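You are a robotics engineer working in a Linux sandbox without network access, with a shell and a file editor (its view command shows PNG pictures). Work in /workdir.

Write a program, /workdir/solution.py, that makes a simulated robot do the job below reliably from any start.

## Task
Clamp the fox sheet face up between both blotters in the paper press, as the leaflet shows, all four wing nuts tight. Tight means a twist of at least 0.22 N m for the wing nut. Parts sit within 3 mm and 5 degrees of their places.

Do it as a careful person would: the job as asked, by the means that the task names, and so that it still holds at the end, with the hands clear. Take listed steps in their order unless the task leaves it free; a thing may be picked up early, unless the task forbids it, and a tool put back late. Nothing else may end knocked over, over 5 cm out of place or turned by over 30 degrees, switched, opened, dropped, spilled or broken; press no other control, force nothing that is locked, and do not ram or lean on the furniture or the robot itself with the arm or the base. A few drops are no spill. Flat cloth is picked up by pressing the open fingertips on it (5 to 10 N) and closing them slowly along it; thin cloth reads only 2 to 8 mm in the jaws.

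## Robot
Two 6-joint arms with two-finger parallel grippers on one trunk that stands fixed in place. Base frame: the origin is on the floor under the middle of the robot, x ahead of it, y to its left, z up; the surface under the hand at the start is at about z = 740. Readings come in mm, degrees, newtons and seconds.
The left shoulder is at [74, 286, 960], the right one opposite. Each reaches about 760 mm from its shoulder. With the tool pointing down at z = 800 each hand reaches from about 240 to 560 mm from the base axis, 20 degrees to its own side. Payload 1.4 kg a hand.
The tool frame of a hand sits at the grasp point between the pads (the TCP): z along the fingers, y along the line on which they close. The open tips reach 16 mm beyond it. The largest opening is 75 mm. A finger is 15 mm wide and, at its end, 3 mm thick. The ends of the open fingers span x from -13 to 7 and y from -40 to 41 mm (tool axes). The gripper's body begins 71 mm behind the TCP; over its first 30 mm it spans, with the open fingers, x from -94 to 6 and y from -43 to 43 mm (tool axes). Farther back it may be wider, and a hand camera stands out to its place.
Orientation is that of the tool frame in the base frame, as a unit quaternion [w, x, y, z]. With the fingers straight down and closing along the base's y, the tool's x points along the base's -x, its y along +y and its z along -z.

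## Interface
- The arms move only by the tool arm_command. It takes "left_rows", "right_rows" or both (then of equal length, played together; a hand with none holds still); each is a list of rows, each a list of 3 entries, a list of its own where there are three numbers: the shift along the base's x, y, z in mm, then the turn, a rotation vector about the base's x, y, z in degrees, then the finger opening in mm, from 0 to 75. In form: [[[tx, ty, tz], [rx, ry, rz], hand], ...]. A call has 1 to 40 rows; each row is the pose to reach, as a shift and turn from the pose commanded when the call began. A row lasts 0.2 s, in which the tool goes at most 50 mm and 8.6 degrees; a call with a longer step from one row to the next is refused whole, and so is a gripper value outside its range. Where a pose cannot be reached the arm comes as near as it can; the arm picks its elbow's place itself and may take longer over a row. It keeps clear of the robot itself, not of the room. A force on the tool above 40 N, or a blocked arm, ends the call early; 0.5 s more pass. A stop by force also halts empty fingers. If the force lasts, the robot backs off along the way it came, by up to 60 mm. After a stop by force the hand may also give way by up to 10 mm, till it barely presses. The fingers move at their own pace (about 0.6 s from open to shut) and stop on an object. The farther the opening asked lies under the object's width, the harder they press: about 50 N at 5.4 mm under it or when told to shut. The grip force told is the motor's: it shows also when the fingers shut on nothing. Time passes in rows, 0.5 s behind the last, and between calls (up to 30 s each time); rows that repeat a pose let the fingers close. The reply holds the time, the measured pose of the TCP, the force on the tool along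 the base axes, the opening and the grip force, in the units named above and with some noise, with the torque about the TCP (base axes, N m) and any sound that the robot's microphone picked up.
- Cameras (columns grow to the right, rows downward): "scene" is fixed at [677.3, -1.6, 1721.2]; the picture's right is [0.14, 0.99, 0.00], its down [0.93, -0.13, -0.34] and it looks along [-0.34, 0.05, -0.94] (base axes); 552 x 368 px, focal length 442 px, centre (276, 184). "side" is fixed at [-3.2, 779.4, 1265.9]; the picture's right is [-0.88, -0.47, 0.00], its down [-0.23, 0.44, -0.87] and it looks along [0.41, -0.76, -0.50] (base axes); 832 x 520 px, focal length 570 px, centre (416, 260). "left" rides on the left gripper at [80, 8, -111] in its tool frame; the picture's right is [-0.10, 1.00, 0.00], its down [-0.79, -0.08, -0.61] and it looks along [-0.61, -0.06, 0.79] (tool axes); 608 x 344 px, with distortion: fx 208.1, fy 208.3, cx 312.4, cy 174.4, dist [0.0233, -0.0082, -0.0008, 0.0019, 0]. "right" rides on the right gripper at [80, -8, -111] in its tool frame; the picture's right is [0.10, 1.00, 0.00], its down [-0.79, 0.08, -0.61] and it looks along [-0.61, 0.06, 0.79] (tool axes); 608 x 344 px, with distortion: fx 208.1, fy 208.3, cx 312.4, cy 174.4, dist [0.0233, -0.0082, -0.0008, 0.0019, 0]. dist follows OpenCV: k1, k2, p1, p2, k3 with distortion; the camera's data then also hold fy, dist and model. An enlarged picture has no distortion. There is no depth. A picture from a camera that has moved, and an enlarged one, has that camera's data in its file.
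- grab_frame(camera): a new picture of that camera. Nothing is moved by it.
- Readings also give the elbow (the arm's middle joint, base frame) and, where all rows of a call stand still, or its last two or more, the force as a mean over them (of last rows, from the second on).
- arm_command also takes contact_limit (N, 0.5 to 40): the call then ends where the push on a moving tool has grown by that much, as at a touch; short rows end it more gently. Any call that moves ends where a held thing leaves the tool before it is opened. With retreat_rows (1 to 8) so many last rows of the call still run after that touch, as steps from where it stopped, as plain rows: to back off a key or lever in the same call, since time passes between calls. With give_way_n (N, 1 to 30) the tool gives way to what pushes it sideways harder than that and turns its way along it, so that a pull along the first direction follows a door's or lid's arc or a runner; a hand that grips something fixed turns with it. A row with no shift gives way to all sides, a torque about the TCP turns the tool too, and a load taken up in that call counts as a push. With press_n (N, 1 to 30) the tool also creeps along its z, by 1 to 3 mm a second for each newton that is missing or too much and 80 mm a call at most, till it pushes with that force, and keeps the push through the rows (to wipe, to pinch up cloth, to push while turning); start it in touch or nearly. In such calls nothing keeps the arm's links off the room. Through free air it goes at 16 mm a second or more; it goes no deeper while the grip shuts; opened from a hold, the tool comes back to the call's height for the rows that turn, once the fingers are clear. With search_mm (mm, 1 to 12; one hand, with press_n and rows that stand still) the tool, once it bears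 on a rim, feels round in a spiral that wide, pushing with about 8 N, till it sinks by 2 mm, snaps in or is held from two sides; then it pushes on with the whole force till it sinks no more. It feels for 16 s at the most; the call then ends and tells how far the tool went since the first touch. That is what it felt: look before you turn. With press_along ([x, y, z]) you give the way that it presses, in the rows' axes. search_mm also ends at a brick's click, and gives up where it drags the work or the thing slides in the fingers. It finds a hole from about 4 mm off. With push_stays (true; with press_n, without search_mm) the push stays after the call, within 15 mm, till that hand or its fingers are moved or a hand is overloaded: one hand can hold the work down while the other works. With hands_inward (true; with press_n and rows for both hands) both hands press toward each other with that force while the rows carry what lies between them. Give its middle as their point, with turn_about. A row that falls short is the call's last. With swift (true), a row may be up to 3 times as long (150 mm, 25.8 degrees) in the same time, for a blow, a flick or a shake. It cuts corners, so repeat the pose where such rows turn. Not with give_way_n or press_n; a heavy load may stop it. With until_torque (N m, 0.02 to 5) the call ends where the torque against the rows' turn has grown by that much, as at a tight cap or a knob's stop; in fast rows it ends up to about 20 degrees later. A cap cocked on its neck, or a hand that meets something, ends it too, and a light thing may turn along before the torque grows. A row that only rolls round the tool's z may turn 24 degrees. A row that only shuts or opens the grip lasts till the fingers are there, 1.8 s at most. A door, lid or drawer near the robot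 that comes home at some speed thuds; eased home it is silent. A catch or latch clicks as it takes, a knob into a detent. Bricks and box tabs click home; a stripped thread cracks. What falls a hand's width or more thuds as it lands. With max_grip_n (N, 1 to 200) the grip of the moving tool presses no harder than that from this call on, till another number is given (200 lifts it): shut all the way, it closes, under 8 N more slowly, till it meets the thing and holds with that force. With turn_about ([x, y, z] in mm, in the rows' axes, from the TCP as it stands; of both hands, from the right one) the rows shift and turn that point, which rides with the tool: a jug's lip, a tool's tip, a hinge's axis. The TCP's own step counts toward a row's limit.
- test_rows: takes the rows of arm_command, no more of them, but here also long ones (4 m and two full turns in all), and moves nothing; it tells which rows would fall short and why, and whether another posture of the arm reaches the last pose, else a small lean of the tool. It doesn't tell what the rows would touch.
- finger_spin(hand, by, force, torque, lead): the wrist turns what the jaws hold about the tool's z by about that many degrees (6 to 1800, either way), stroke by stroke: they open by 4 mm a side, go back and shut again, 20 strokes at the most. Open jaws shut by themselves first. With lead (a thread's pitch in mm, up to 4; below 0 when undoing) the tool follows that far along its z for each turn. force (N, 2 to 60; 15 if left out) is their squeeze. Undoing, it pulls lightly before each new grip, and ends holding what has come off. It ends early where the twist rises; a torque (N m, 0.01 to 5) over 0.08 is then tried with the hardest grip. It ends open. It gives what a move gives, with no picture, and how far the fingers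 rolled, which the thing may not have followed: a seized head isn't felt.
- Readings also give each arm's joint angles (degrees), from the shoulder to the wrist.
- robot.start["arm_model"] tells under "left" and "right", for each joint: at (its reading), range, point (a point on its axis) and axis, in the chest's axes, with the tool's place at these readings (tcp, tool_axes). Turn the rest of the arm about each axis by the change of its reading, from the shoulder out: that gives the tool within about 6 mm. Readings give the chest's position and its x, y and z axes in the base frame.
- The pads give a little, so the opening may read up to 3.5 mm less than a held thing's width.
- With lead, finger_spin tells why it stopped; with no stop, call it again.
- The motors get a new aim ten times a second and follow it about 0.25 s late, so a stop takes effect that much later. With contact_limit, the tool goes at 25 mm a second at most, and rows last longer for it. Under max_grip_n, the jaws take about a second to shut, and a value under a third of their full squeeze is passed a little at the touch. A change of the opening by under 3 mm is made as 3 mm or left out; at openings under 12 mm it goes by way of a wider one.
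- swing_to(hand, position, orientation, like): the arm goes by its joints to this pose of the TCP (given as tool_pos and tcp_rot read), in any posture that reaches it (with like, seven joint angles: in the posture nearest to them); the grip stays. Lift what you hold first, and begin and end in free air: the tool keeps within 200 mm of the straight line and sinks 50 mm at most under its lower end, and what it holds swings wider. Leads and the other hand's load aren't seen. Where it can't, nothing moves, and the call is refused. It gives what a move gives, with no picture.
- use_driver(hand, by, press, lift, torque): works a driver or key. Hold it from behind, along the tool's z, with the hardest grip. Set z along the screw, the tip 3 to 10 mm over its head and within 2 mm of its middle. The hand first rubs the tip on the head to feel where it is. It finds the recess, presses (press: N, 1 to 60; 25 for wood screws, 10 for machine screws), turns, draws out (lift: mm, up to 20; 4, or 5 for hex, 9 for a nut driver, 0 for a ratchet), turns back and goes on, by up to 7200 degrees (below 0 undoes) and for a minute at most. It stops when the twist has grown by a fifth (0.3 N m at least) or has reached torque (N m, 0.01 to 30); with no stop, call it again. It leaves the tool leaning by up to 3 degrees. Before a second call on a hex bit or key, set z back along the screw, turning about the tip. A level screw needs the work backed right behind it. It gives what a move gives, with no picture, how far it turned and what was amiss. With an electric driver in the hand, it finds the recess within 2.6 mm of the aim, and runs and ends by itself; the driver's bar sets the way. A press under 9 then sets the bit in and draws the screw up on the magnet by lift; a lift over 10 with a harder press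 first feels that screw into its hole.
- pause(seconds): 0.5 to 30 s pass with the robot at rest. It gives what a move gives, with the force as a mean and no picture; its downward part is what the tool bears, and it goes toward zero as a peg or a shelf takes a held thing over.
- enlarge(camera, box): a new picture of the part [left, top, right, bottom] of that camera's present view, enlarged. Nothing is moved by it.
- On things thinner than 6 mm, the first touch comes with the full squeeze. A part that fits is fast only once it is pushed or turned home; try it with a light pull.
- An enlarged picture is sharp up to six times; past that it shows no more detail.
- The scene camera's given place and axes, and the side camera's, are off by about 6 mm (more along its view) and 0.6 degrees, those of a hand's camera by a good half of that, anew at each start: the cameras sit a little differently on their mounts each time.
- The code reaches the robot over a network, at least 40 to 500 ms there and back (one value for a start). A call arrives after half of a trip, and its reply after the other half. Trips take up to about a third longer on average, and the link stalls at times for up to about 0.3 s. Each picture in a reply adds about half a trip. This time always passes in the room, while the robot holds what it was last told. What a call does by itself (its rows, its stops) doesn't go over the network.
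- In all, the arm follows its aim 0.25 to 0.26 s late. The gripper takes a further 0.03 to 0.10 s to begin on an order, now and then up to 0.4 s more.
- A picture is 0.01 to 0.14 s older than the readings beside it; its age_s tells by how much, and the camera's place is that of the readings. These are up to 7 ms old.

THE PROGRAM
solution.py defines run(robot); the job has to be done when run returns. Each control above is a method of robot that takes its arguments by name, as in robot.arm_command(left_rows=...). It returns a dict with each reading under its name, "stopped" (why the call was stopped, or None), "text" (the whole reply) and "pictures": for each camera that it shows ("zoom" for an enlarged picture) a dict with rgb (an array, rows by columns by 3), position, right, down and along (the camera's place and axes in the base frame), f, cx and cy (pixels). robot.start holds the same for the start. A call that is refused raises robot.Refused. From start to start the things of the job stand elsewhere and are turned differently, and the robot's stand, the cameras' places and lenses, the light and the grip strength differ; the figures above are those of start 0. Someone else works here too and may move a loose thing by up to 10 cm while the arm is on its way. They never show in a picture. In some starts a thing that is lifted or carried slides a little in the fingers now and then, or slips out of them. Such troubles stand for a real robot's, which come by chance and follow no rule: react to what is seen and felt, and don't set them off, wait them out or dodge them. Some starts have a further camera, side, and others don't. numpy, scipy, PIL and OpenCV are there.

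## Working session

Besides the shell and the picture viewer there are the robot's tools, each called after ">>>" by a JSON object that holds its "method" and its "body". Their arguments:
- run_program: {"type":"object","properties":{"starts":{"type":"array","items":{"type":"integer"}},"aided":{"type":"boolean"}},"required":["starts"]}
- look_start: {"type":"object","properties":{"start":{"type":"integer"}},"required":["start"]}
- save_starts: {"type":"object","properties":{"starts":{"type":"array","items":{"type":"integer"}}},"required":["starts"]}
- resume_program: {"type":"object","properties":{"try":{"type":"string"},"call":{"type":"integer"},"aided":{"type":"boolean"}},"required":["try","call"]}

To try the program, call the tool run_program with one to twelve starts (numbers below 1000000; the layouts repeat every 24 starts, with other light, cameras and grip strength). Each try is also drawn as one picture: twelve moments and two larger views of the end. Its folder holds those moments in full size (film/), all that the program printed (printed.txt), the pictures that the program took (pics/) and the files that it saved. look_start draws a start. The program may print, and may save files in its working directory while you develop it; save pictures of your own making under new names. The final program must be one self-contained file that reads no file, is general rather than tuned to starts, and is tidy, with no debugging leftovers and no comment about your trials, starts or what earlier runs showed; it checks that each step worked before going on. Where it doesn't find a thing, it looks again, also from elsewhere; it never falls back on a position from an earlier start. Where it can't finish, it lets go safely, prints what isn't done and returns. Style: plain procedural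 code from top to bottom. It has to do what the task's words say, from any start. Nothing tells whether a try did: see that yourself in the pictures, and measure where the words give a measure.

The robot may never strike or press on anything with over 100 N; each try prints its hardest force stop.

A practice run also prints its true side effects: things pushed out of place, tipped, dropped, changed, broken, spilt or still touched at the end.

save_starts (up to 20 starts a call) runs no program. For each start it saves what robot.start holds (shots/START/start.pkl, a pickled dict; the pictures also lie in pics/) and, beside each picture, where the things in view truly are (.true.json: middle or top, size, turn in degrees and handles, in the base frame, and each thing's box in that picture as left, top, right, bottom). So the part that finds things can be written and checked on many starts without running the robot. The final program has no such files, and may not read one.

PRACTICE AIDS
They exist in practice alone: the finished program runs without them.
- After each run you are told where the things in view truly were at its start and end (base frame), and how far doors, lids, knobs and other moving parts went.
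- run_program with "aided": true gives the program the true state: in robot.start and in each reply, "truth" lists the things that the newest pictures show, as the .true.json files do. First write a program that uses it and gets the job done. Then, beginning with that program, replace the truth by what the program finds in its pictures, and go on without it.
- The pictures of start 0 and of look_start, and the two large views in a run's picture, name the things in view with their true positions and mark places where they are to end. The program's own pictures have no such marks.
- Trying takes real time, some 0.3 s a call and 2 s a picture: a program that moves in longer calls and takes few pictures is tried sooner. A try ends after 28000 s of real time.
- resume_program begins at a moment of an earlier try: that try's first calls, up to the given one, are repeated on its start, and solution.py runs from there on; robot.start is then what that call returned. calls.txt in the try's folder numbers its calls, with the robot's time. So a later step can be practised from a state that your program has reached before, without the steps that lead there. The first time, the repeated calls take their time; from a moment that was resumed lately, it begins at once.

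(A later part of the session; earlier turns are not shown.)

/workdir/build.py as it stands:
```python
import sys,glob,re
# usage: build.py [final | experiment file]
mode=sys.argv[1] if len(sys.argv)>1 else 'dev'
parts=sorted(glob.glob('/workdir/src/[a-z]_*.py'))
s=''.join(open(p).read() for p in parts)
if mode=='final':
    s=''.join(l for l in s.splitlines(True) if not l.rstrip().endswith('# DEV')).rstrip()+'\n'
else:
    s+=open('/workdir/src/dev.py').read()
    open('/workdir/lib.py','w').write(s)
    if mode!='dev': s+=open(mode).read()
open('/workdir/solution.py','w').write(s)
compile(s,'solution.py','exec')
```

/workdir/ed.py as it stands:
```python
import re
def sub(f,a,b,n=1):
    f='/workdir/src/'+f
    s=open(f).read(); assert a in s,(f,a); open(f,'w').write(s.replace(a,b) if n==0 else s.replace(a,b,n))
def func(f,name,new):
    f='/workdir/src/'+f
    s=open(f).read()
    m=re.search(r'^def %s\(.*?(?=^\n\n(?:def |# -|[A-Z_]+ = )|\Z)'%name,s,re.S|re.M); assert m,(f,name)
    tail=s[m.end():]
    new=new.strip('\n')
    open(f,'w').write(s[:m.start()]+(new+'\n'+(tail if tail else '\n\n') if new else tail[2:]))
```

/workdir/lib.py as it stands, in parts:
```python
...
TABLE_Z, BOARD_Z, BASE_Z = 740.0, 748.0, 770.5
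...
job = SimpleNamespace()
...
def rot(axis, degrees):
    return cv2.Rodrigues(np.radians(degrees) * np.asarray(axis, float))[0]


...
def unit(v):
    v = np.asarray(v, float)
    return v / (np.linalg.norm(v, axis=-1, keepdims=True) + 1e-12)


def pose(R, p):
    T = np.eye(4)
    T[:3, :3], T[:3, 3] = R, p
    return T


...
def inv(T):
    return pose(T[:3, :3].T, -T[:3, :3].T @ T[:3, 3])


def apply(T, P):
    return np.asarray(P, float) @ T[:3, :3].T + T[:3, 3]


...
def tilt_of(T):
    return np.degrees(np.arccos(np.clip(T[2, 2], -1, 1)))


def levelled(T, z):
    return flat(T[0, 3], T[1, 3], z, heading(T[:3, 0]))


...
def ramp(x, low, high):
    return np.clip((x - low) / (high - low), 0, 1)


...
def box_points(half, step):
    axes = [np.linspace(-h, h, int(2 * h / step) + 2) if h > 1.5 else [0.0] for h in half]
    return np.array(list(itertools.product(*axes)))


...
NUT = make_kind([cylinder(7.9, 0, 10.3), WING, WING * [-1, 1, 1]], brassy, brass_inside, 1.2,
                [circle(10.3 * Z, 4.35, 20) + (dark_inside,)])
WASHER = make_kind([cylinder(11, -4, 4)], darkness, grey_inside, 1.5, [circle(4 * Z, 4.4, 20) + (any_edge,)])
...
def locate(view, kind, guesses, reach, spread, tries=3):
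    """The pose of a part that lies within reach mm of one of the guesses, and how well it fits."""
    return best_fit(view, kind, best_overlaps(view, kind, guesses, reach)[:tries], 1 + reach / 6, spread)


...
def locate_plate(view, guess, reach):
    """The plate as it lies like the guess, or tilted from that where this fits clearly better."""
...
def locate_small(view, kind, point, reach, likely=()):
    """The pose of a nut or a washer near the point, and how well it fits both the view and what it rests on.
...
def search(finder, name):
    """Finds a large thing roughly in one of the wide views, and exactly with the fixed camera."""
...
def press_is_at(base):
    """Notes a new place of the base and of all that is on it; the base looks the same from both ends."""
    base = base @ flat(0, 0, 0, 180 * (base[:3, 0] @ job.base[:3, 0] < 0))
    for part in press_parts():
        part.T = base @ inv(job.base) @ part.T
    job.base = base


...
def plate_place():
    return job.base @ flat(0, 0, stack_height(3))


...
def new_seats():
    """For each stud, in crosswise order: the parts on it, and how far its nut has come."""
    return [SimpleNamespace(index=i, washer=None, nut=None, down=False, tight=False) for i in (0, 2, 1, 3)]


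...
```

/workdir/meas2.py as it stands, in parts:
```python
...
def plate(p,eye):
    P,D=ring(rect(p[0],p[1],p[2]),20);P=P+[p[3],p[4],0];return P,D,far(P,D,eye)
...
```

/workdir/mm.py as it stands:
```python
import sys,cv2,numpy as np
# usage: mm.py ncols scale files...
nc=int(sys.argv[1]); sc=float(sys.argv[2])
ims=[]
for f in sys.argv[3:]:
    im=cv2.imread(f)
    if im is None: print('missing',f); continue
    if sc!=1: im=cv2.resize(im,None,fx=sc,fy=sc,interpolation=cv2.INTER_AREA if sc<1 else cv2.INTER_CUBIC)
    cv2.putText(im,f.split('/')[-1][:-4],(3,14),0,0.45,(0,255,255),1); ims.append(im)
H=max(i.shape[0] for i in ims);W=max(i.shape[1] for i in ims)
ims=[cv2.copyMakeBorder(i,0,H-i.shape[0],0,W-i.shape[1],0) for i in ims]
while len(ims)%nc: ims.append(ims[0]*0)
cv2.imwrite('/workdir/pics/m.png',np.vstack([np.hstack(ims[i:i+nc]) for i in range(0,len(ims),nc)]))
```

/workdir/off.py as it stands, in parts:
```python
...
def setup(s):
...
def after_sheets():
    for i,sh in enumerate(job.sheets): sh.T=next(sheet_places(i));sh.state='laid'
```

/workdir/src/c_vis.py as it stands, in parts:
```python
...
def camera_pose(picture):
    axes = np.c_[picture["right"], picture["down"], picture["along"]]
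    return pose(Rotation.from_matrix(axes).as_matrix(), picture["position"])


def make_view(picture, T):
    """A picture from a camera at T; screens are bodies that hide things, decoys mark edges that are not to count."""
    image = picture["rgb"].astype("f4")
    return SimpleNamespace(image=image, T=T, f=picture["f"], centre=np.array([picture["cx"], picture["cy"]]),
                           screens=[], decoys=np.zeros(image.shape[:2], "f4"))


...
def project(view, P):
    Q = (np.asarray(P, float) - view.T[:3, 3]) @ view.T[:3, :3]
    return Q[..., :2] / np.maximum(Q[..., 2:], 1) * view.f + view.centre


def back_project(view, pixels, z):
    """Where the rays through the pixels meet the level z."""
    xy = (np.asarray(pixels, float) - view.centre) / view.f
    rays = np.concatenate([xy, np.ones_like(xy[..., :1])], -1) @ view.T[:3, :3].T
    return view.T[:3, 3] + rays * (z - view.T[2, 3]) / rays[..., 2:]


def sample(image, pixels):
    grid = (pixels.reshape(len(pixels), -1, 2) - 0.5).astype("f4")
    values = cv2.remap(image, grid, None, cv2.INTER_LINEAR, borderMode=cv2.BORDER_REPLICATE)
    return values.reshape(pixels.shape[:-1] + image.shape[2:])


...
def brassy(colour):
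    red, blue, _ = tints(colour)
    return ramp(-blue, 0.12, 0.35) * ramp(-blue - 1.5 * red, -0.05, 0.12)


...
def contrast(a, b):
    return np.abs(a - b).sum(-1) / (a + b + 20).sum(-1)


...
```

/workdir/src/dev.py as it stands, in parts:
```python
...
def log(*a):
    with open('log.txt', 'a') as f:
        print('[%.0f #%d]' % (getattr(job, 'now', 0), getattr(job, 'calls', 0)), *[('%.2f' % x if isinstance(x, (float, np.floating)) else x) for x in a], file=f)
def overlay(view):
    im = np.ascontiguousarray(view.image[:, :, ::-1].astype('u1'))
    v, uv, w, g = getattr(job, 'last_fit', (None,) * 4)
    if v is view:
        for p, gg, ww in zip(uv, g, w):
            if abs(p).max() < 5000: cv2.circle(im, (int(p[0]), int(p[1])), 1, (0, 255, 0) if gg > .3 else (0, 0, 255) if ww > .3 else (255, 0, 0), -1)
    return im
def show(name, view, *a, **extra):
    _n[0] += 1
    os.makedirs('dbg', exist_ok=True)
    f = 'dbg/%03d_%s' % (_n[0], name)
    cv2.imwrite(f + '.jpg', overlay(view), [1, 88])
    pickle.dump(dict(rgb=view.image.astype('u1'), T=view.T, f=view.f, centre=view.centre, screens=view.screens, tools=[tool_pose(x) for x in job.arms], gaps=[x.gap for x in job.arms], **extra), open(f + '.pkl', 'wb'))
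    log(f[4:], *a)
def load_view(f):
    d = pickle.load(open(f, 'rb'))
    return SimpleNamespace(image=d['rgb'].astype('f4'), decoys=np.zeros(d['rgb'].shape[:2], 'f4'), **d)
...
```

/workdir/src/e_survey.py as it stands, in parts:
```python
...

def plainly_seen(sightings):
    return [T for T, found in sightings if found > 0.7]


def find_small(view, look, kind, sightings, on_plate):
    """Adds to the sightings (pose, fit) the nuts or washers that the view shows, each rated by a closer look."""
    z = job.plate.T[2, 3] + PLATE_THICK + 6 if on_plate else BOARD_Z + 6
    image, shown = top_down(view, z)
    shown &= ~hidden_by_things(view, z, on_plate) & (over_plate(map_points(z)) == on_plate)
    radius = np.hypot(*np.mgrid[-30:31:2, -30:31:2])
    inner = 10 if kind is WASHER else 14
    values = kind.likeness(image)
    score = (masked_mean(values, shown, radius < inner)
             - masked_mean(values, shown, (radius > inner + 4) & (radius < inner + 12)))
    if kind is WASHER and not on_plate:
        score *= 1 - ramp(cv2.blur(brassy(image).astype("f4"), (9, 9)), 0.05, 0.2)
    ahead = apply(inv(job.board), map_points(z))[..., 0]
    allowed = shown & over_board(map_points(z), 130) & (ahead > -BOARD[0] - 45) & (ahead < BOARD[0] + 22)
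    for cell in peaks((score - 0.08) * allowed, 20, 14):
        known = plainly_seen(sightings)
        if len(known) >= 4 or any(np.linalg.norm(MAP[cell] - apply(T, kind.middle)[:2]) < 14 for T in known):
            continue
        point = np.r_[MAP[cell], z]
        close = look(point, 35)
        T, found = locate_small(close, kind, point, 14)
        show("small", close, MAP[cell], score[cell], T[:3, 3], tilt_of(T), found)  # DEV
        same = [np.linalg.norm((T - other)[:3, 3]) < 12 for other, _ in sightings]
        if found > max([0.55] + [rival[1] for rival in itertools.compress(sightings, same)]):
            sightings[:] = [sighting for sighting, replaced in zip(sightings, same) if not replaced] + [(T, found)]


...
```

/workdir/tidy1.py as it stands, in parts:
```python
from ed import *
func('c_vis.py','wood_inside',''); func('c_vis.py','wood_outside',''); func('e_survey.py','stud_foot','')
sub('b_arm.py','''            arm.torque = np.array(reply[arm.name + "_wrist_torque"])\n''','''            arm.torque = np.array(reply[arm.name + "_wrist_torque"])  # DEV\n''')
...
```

View /workdir/pics/m.png

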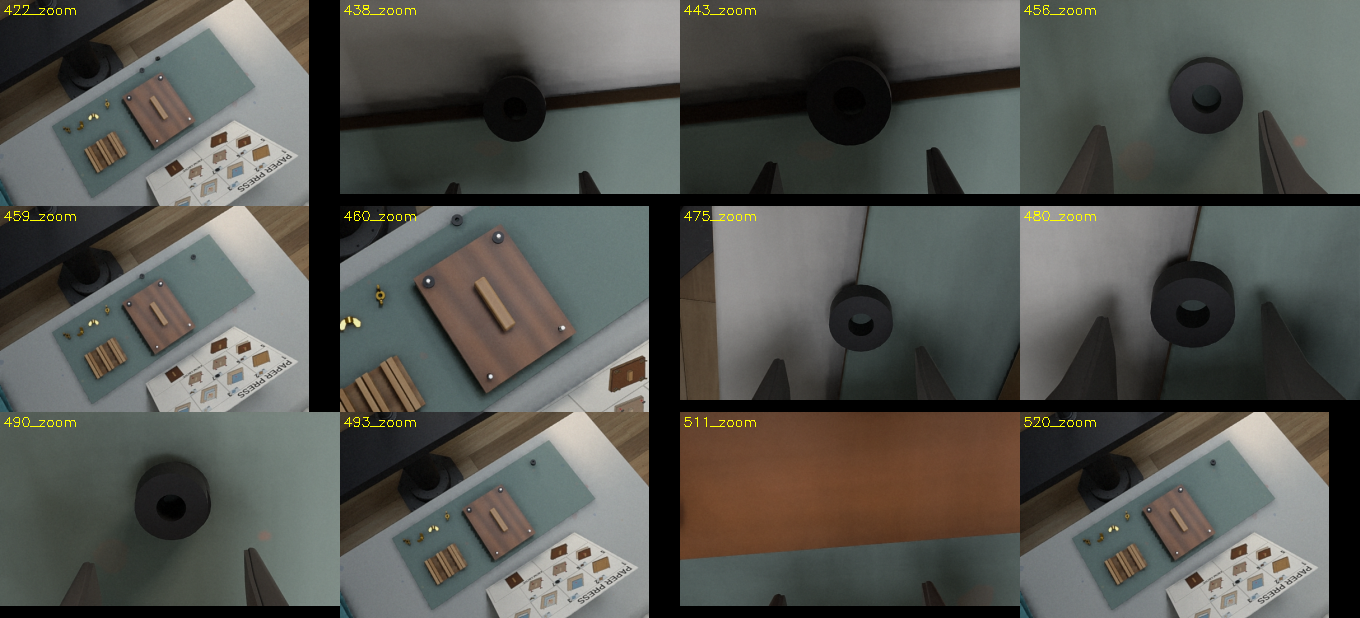

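```bash
cd /workdir/runs/065_start123/pics && python3 /workdir/mm.py 5 0.48 42{8,9}_zoom.png 43{0,1,2}_zoom.png 46{5,6,7,8,9}_zoom.png 499_zoom.png 50{0,1,2,3}_zoom.png 52{6,7,8,9}_zoom.png 53{0,1,2,3,4,5}_zoom.png; sed -n 1,115p /workdir/src/g_grip.py
```

```text
# ---------------------------------------------------------------- taking and holding

TIP_CORNERS = np.array([[6.0, 0, 17], [-5.5, 0, 17]])


def tips_round(point, R, level):
    """The tool pose with the very ends of the fingers round the point and down on the level."""
    T = pose(R, point - R @ [0.3 + 4 * -R[2, 0], 0, 13])
    return shifted(T, (level - apply(T, TIP_CORNERS)[:, 2].min()) * Z)


def room_along(arm, poses):
    return min(joints_for(arm, T)[1] for T in poses)


def off_trunk(arm, q, opening):
    """The room between the trunk and a hand that bears down at q, going by the readings as the robot itself does."""
    balls = tool_balls(shifted(forward(arm, q), -10 * Z), opening)
    return (box_distance(np.eye(4), TRUNK, balls[:, :3]) - balls[:, 3]).min()


def off_board_edge(T, ends):
    """The room between the board's edge and the ends of the fingers, where they go down to the table beside it."""
    tip = apply(T, 17 * Z)
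    if tip[2] > BOARD_Z - 2 or over_board(tip, 0):
        return 99
    return (box_distance(*obstacles()["board"], ends[:, :3] - (tip[2] - TABLE_Z) * Z) - ends[:, 3]).min()


def room_for(arm, T, opening, skip, load=None, lift=45):
    """How much room to spare the hand has at T and above it; the fingers' ends may be on the surface."""
    q, room = joints_for(arm, T)
    if room > 1:
        room = min(room, joints_for(arm, shifted(T, lift * Z))[1] + 1)
    if room <= 1:
        return room - 1
    balls = arm_balls(arm, q, opening, load)
    ends = np.linalg.norm(balls[:, :3] - apply(T, 17 * Z), axis=1) < opening / 2 + 22
    floors = ("table", "board", "base", "plate")
    return min(room - 1, clearance(balls[~ends], skip) - 5, 2 * clearance(balls[ends], tuple(skip) + floors) - 3,
               4 * clearance(balls[ends] + [0, 0, 7, 0], skip) - 6, 2 * off_board_edge(T, balls[ends]) - 3,
               off_trunk(arm, q, opening))


def to_floor(part):
    """Takes the arm's own error of height out of the pose in which its camera saw a part."""
    body = apply(part.T, np.vstack(part.kind.body))
    part.T = shifted(part.T, (floor_at(body, -3) - body[:, 2]).max() * Z)


def look_at(arm, part, reach):
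    """Finds a washer or a nut anew with the hand's camera; tells whether it lies about as was thought."""
    view = hand_view(arm, apply(part.T, np.vstack(part.kind.body)), max(reach, 10) + 4)
    T, found = locate_small(view, part.kind, apply(part.T, part.kind.middle), reach, [part.T])
    show("look", view, between(part.T, T), found, guess=part.T)  # DEV
    if found < 0.5:
        raise Trouble("a part is not where it was seen")
    change, part.T = between(part.T, T), T
    same = np.hypot(*change[:2]) < 16 and np.linalg.norm(change[3:]) < 20
    if not same:
        to_floor(part)
    return same


def rise(arm, height, speed=15):
    return glide(arm, shifted(tool_pose(arm), height * Z), speed=speed)


def push(arm, shift, speed=4):
    """Shifts the commanded pose, whatever the tool meets: the soft arm then presses or drags."""
    count = int(np.linalg.norm(shift) / speed) + 1
    return checked(send(arm, [shifted(arm.command, shift * (i + 1) / count) for i in range(count)]))


def bear_down(arm, T, depth=4):
    """Goes straight to T and on downward until the soft arm rests lightly on what is there."""
    checked(glide(arm, T, shifted(T, -depth * Z), speed=7))
    for _ in range(4):
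        before = tool_pose(arm)[2, 3]
        if before > T[2, 3] - depth + 3.5 and arm.force[2] > 2.5:
            return
        push(arm, -3 * Z)
        log("bear", tool_pose(arm)[2, 3] - T[2, 3], arm.force)  # DEV
        if before - tool_pose(arm)[2, 3] < 0.6:
            return


def take_hold(arm, part, width, slack=3.5):
    """Shuts the fingers on a part and notes how it lies in the hand."""
    gap = fingers(arm, 0)
    log("gap", gap, width)  # DEV
    if not width - slack - 1 < gap < width + 1.5:
        raise Trouble("the fingers did not close on the part as they should")
    arm.held, arm.hold, part.state = part, inv(tool_pose(arm)) @ part.T, "held"
    carry(arm, arm.hold)


def carry(arm, hold):
    half = arm.held.kind.half
    step = max(8, half.max() / 4)
    points = box_points(np.maximum(half - 3, 0), step) + arm.held.kind.middle
    arm.hold, arm.load = hold, np.c_[apply(hold, points), np.full(len(points), 3.0)]


def holder_of(part):
    return next(arm for arm in job.arms if arm.held is part)


def let_go(arm, opening, state="loose"):
    fingers(arm, opening)
    if arm.held:
        arm.held.T, arm.held.state = tool_pose(arm) @ arm.hold, state
    arm.held = arm.hold = arm.load = None
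```

View /workdir/pics/m.png

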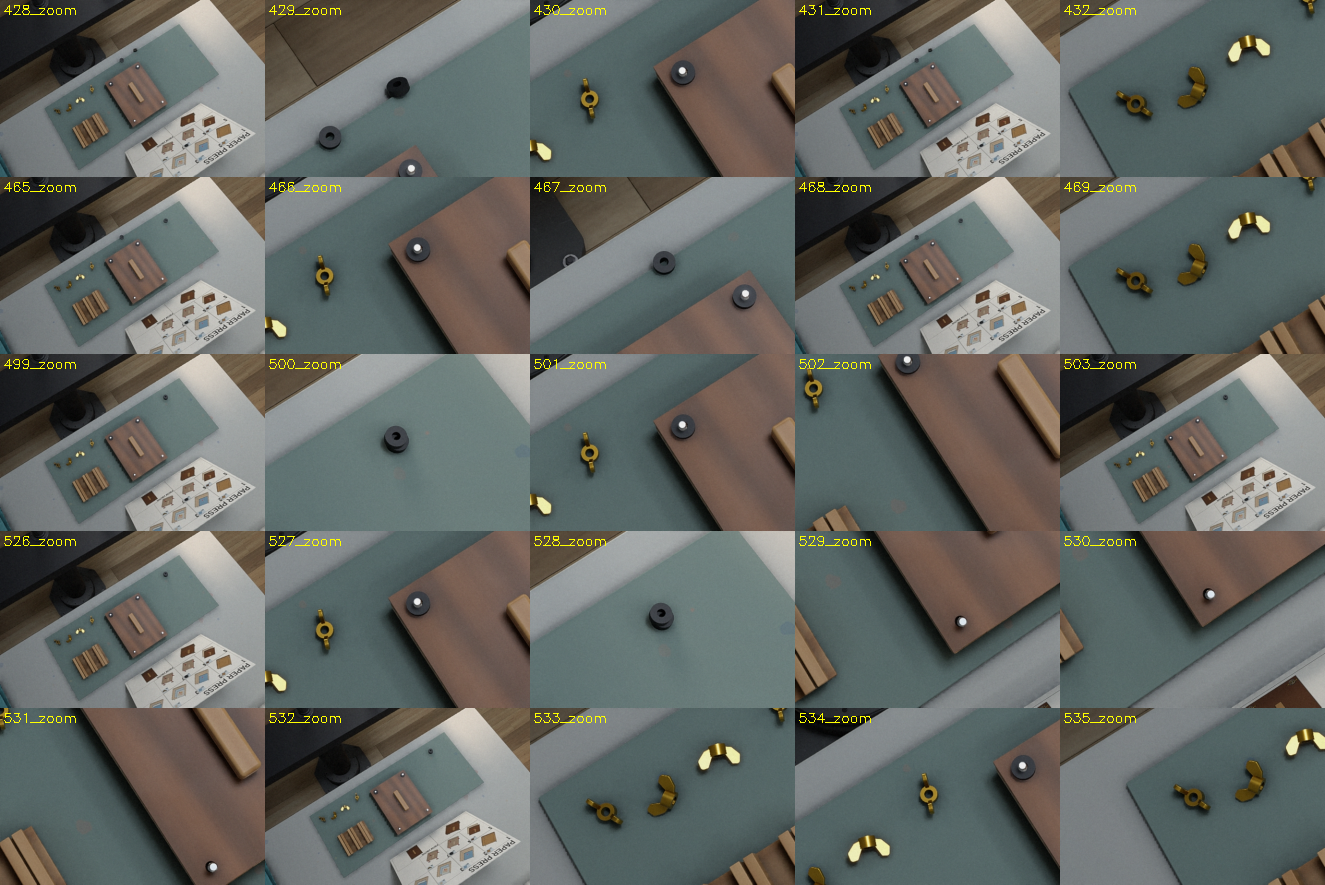

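```bash
cd /workdir && cat > t65.py <<'E'
from off import *
import sys
setup(3);after_sheets();job.seats=new_seats();job.closed=True;job.stacked=3
def fview(f,T=None):
    d=json.load(open(f+'.json'));d['rgb']=cv2.imread(f+'.png')[:,:,::-1];return make_view(d,camera_pose(d) if T is None else T)
P='runs/065_start123/pics/%s_zoom'
job.plate.T=plate_place();job.plate.state='laid'
v=fview(P%460);T,f=locate_plate(v,job.plate.T,30);print(T[:3,3],job.plate.T[:3,3],f)
cam=levelled(T,job.plate.T[2,3])@inv(T)@v.T;press_is_at(levelled(T,BASE_Z))
if __name__=='__main__':
  for n in sys.argv[1:]:
    v=fview(P%n,cam);p=back_project(v,[276,184],754)
    T,f=locate_small(v,WASHER,p,14);print(n,p,T[:3,3],tilt_of(T).round(),round(f,2),apply(inv(job.base),T[:3,3]))
    cv2.imwrite(f'pics/o_{n}.jpg',cv2.resize(overlay(v)[104:264,176:376],None,fx=2,fy=2))
E
python3 t65.py 430 466 501 502 529 530 531 500 467; python3 mm.py 3 1 pics/o_{430,466,501,502,529,530,531,500,467}.jpg
```

```text
[560.97 154.7  775.77] [558.  150.  775.1] 0.8395333886146545
430 [458.91  58.03 754.  ] [460.02  56.14 758.95] 88.0 0.43 [-101.06  -98.45  -11.55]
466 [458.91  58.03 754.  ] [461.16  54.98 758.93] 91.0 0.8 [-99.92 -99.61 -11.57]
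501 [458.91  58.03 754.  ] [461.09  55.1  758.99] 93.0 0.52 [-99.99 -99.49 -11.51]
502 [530.85  57.14 754.  ] [519.08  55.26 758.97] 92.0 0.8 [-42.01 -99.4  -11.53]
529 [641.47  57.81 754.  ] [626.59  55.88 759.01] 90.0 0.45 [ 65.51 -98.89 -11.49]
530 [670.    57.63 754.  ] [658.02  56.17 759.  ] 90.0 0.47 [ 96.94 -98.64 -11.5 ]
531 [566.61  56.34 754.  ] [551.34  55.55 758.94] 93.0 0.5 [ -9.74 -99.14 -11.56]
500 [433.3  424.59 754.  ] [432.35 425.6  751.96] 0.0 0.52 [-128.32  271.04  -18.54]
467 [386.44 189.21 754.  ] [384.78 192.21 751.92] 1.0 0.97 [-176.15   37.71  -18.58]
```

View /workdir/pics/m.png

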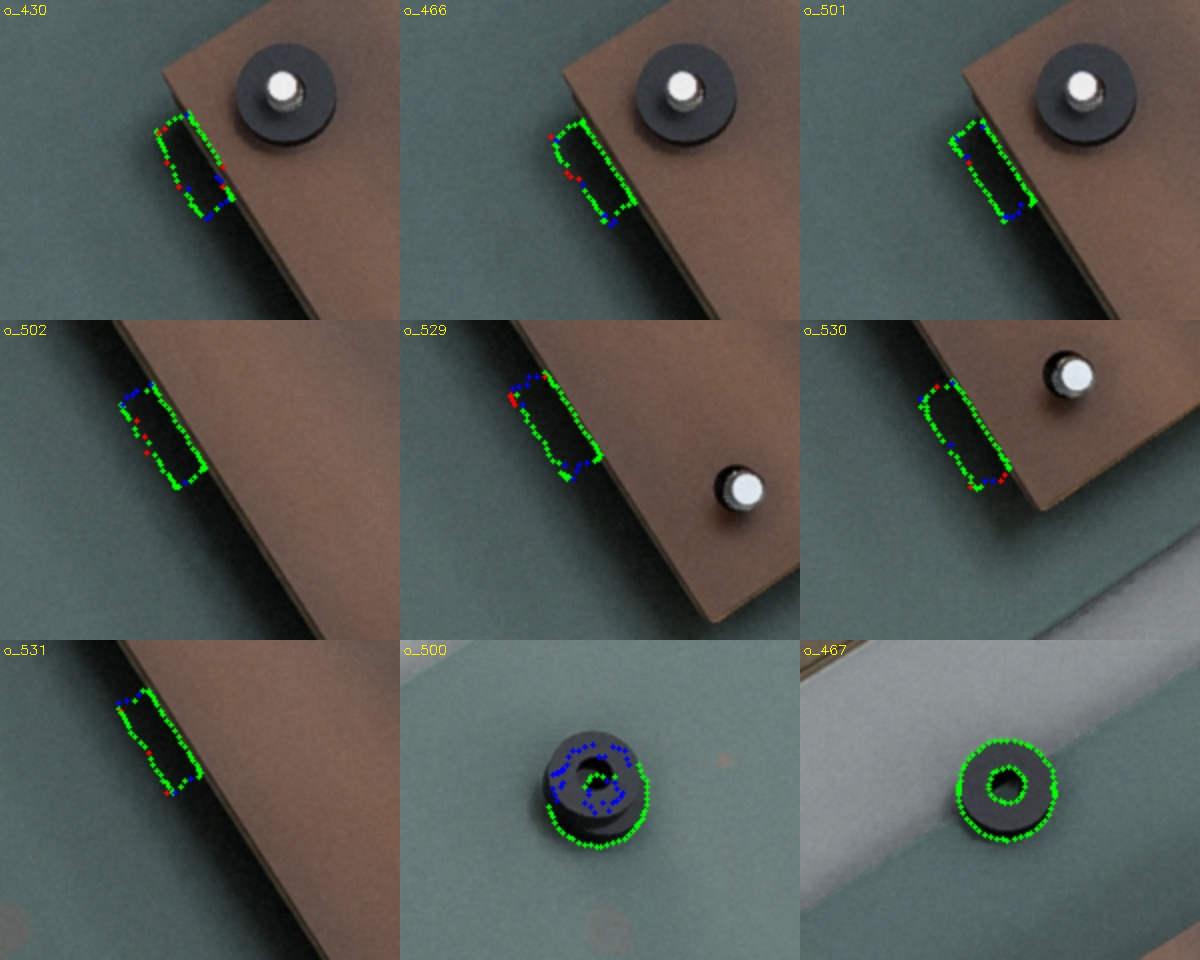

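```bash
cd /workdir && cat > t66.py <<'E'
from t65 import *
import re
def ends(view,T):
    way=unit(np.cross(T[:3,2],Z))
    pts=T[:3,3]+np.array([[(d+e)*way+a*T[:3,2] for e in (-2,0,2) for a in (-2,0,2)] for d in (-16,-7,7,16)])
    c=sample(view.image,project(view,pts)).mean(1)
    return contrast(c[[0,3]],c[[1,2]])
for n in '430 466 501 502 529 530 531'.split():
    v=fview(P%n,cam);p=back_project(v,[276,184],754);T,f=locate_small(v,WASHER,p,14);print(n,round(f,2),ends(v,T))
seen=set()
for lg in sorted(glob.glob('runs/0[56]*_start*/log.txt')):
    d=lg[:-8]
    for l in open(lg):
        m=re.search(r'\] (\d+)_small \[[^\]]*\] \S+ \[([^\]]*)\] (\S+) (\S+)',l)
        if m and 70<float(m[3])<110 and float(m[4])>0.55:
            p=np.array(m[2].split(),float);key=(d,tuple((p[:2]/8).round()))
            if abs(p[2]-759)>1.5 and abs(p[2]-751)>1 or key in seen: continue
            f=f'{d}/dbg/{m[1]}_small.pkl'
            if not os.path.exists(f): continue
            v=load_view(f)
            if brassy(sample(v.image,project(v,p+box_points((8,8,0),2)))).mean()>0.15: continue
            seen.add(key)
            gs=[pose(rot(Z,y)@rot(X,90),p) for y in range(0,180,15)]
            T,ff=locate(v,WASHER,gs,3,[20,20,1.5,2,2,15])
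            print(f[5:],p[:2].round(),m[4],round(ff,2),ends(v,T),'hand' if v.T[2,3]<1400 else '')
E
python3 t66.py | head -70
```

```text
[560.97 154.7  775.77] [558.  150.  775.1] 0.8395333886146545
430 0.43 [0.02 0.52]
466 0.8 [0.01 0.46]
501 0.52 [0.02 0.48]
502 0.8 [0.02 0.01]
529 0.45 [0.   0.02]
530 0.47 [0.1  0.03]
531 0.5 [0.02 0.  ]
062_start100/dbg/007_small.pkl [449. 336.] 1.00 0.95 [0.44 0.4 ] 
062_start100/dbg/021_small.pkl [312. 125.] 0.61 0.89 [0.18 0.03] 
063_start100/dbg/012_small.pkl [312. 125.] 0.59 0.89 [0.17 0.03] 
064_start111/dbg/005_small.pkl [ 456. -218.] 0.68 0.7 [0.42 0.03] 
064_start111/dbg/010_small.pkl [ 468. -171.] 0.82 0.7 [0.48 0.11] 
064_start114/dbg/007_small.pkl [ 471. -102.] 0.58 0.52 [0.14 0.11] 
064_start114/dbg/126_small.pkl [412.  62.] 0.87 0.87 [0.02 0.53] 
064_start115/dbg/007_small.pkl [ 430. -253.] 0.62 0.61 [0.02 0.13] 
064_start117/dbg/006_small.pkl [522. 442.] 0.88 0.83 [0.54 0.52] 
064_start117/dbg/008_small.pkl [ 515. -227.] 0.56 0.51 [0.09 0.24] 
064_start117/dbg/016_small.pkl [444. -45.] 0.83 0.58 [0.01 0.4 ] 
064_start117/dbg/137_small.pkl [490. -49.] 0.58 0.66 [0. 0.] 
064_start117/dbg/140_small.pkl [601. -49.] 0.64 0.75 [0.12 0.01] 
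064_start117/dbg/144_small.pkl [536. -48.] 0.66 0.76 [0.01 0.04] 
064_start119/dbg/007_small.pkl [ 515. -110.] 0.58 0.57 [0.39 0.03] 
```

```bash
cd /workdir && cat > fix3.py <<'E'
from ed import *
sub('e_survey.py','''def plainly_seen(''','''def credit(view, kind, T):
    """How far a fit counts: a streak of shade has the shape of a washer on its rim, but runs on beyond its ends."""
    if kind is NUT or tilt_of(T) < 55:
        return 1.0
    along = unit(np.cross(T[:3, 2], Z))
    patches = T[:3, 3] + np.outer([-16, 16, -7, 7], along)[:, None] + box_points((2, 2, 0), 2)
    colours = sample(view.image, project(view, patches)).mean(1)
    return 0.55 + 0.25 * ramp(contrast(colours[:2], colours[2:]).min(), 0.08, 0.25)


def plainly_seen(''')
sub('e_survey.py','''        show("small", close''','''        found *= credit(close, kind, T)
        show("small", close''')
E
python3 fix3.py; python3 build.py; python3 - <<'E'
from t65 import *
for n in '466 502 467'.split():
    v=fview(P%n,cam);p=back_project(v,[276,184],754);T,f=locate_small(v,WASHER,p,14);print(n,round(f,2),credit(v,WASHER,T))
for f,p in (('062_start100/dbg/007',[449,336,759]),('064_start117/dbg/006',[522,442,759])):
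    v=load_view('runs/%s_small.pkl'%f);T,ff=locate(v,WASHER,[pose(rot(Z,y)@rot(X,90),p) for y in range(0,180,15)],3,[20,20,1.5,2,2,15]);print(ff,credit(v,WASHER,T))
E
python3 mm.py 3 0.7 runs/064_start117/dbg/{006,016}_small.jpg runs/064_start111/dbg/010_small.jpg; cat src/i_plate.py
```

```text
[560.97 154.7  775.77] [558.  150.  775.1] 0.8395333886146545
466 0.8 0.55
502 0.8 0.55
467 0.97 1.0
0.9649122953414917 0.8
0.808503270149231 0.8
# ---------------------------------------------------------------- plate

HANDLE_OPENING, PLATE_WEIGHT = 50, 3.6


def plate_place():
    return job.base @ flat(0, 0, stack_height(3))


def handle_grips():
    """Tool poses in the plate's axes that hold the handle over the middle, each with its lean."""
    grips = []
    for yaw, lean in itertools.product((0, 180), range(-20, 51, 5)):
        R = pointing_down(yaw, lean)
        T = pose(R, 27 * Z - R @ [-2, 0, 5])
        grips.append((shifted(T, max(0, PLATE_THICK + 4 - apply(T, TIP_CORNERS)[:, 2].min()) * Z), lean))
    return grips


def plan_plate():
    """The arm and the grip with which the plate can be both taken and laid."""
    options = []
    for arm, (grip, lean), yaw in itertools.product(job.arms, handle_grips(), (0, 180)):
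        place = plate_place() @ flat(0, 0, 0, yaw)
        ends = [job.plate.T @ grip, place @ grip]
        room = room_along(arm, ends + [shifted(T, 75 * Z) for T in ends])
        if room > 1 and all(posture_ok(arm, T, HANDLE_OPENING, 1, ["handle", "plate"]) for T in ends):
            options.append((min(room, 18) - abs(lean) / 4 + whim(), arm, grip))
    if not options:
        raise Trouble("no hand can bring the plate to the press")
    log("plate room", max(o[0] for o in options))  # DEV
    return max(options, key=lambda o: o[0])[1:]


def take_handle(arm, grip):
    travel(arm, shifted(job.plate.T @ grip, 45 * Z), HANDLE_OPENING)
    view = hand_view(arm, apply(job.plate.T, corners(PRESS)), 30)
    seen, found = locate_plate(view, job.plate.T, 20)
    show("plate", view, between(job.plate.T, seen), found)  # DEV
    if found < 0.45:
        raise Trouble("the plate is not where it was seen")
    job.plate.T = seen
    settle(arm, shifted(seen @ grip, 45 * Z), 3)
    checked(glide(arm, seen @ grip, speed=10))
    settle(arm, seen @ grip, 1.5)
    take_hold(arm, job.plate, 2 * HANDLE[1])


def see_plate_in_hand(arm):
    """Measures with the hand's camera how the plate hangs in the fingers."""
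    expected = tool_pose(arm) @ arm.hold
    view = hand_view(arm, apply(expected, corners(PRESS)), 20)
    guesses = [turned(expected, tool_pose(arm)[:3, 3], expected[:3, 1], a) for a in (0, 3, -3, 7, -7)]
    T, found = best_fit(view, PLATE, guesses, 4, [3, 3, 3, 3, 3, 1])
    show("inhand", view, between(expected, T), found)  # DEV
    if found < 0.45:
        raise Trouble("the plate is not in the hand as it was")
    carry(arm, inv(tool_pose(arm)) @ T)


def see_held_plate(arm, reach):
    """Measures with the fixed camera where the plate hangs over the base."""
    expected = tool_pose(arm) @ arm.hold
    view = scene_view(apply(expected, corners(PRESS)), 25)
    T, found = best_fit(view, PLATE, nudged(expected), reach, [10, 10, 0.02, 0.02, 0.02, 3], 0.88)
    show("plate", view, between(expected, T), found)  # DEV
    if found < 0.45:
        raise Trouble("the plate is not in the hand as it was")
    carry(arm, inv(tool_pose(arm)) @ T)


def wiggle(arm, radius, sink):
    """Circles the commanded pose outward and back to the middle, turning to and fro and sinking."""
    commands, rows = [], int(4 * radius + 2)
    for i in range(1, rows + 1):
        size, phase = radius * np.sin(np.pi * i / rows), i * np.pi / max(3, 0.6 * radius)
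        shift = [size * np.cos(phase), size * np.sin(phase), -sink * min(1, 2 * i / rows)]
        commands.append(twisted(arm.command, np.r_[shift, 0, 0, size / 4 * np.sin(0.63 * phase)]))
    return checked(send(arm, commands))


def height_over(arm, place):
    return (tool_pose(arm) @ arm.hold)[2, 3] - place[2, 3]


def seat_plate(arm, place):
    """Lets the plate down the studs, which guide it, bearing ever less of its weight; tells whether it came home."""
    for share in (-0.6, -0.2, 0.4, 0.8, 0.4, 1.2):
        arm.burden, before = share * PLATE_WEIGHT * Z, height_over(arm, place)
        checked(rise(arm, -np.clip(before + 2, 3, 12), 3))
        wiggle(arm, 2, 2)
        log("seat", share, before, height_over(arm, place), arm.force)  # DEV
        if share > 0 and before - height_over(arm, place) < 0.7:
            see_plate_in_hand(arm)
            log("seated?", height_over(arm, place))  # DEV
            if height_over(arm, place) < 4.5:
                return True
    return False


def lift_off(arm):
    """Raises the plate clear of the studs in short steps, each from where they have guided it."""
    arm.burden = -PLATE_WEIGHT * Z
    for _ in range(9):
        if height_over(arm, job.base) > STUD_HEIGHT + 6:
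            return
        checked(rise(arm, 12, 5))
    raise Trouble("the plate does not come off the studs")


def lower_plate(arm, place, farther, radius):
    """Aims the plate's holes that much beyond the studs and lets it down, circling; tells whether it went on."""
    tips = STUD_HEIGHT - stack_height(3)
    above = shifted(place, farther * unit((place[:3, 3] - arm.root) * [1, 1, 0]) + (tips + 6) * Z)
    see_plate_in_hand(arm)
    for _ in range(4):
        settle(arm, above @ inv(arm.hold), 0.8, 4)
        see_held_plate(arm, 5)
        off = between(tool_pose(arm) @ arm.hold, above)
        log("hover", off, arm.sag)  # DEV
        if np.hypot(*off[:2]) < 0.9 and abs(off[5]) < 0.4:
            break
    rel("press plate")  # DEV
    checked(rise(arm, tips - 6 - height_over(arm, place), 3))
    log("lower", height_over(arm, place) - tips, between(place, tool_pose(arm) @ arm.hold), arm.force)  # DEV
    wiggle(arm, radius, 5)
    log("lower", height_over(arm, place) - tips, between(place, tool_pose(arm) @ arm.hold), arm.force)  # DEV
    if height_over(arm, place) < tips - 7 and seat_plate(arm, place):
        return True
    rel("press plate")  # DEV
    lift_off(arm)
    return False


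def take_plate():
    arm, grip = plan_plate()
    log("PLAN", arm.name, grip[:3, 2])  # DEV
    take_handle(arm, grip)
    arm.burden = -PLATE_WEIGHT * Z
    lifted = shifted(tool_pose(arm), 70 * Z)
    checked(glide(arm, lifted, speed=10))
    settle(arm, lifted, 4)
    see_plate_in_hand(arm)


def put_plate_back(arm):
    """Sets the held plate down where it was taken."""
    T = levelled(job.plate.T, job.plate.T[2, 3]) @ inv(arm.hold)
    if between(T, tool_pose(arm))[2] > 10:
        lift_off(arm)
        travel(arm, shifted(T, 50 * Z), speed=30)
    checked(glide(arm, T, speed=6))
    arm.burden, arm.sag = 0 * Z, np.zeros(6)
    bear_down(arm, T, 2)
    let_go(arm, HANDLE_OPENING)


def lay_plate():
    if job.closed:
        return
    take_plate()
    arm = holder_of(job.plate)
    place = max((plate_place() @ flat(0, 0, 0, yaw) for yaw in (0, 180)),
                key=lambda place: room_along(arm, [shifted(place, z * Z) @ inv(arm.hold) for z in (0, 60)]))
    travel(arm, shifted(place, 60 * Z) @ inv(arm.hold), speed=30)
    see_held_plate(arm, 12)
    checked(glide(arm, shifted(place, 40 * Z) @ inv(arm.hold), speed=8))
    tries = ((0, 3.5), (-2, 5), (-1, 8), (-3.5, 5), (1.5, 6), (-1, 9.5))
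    if not any(lower_plate(arm, place, farther, radius) for farther, radius in tries):
        raise Trouble("the plate does not go on the studs")
    arm.burden, arm.sag = 0 * Z, np.zeros(6)
    checked(send(arm, [forward(arm, arm.q)]))
    let_go(arm, HANDLE_OPENING, "laid")
    job.plate.T, job.closed = place, True
    checked(rise(arm, 45))
    park(arm)
    rel("blotter", "press plate"); snapshot("plate")  # DEV
```

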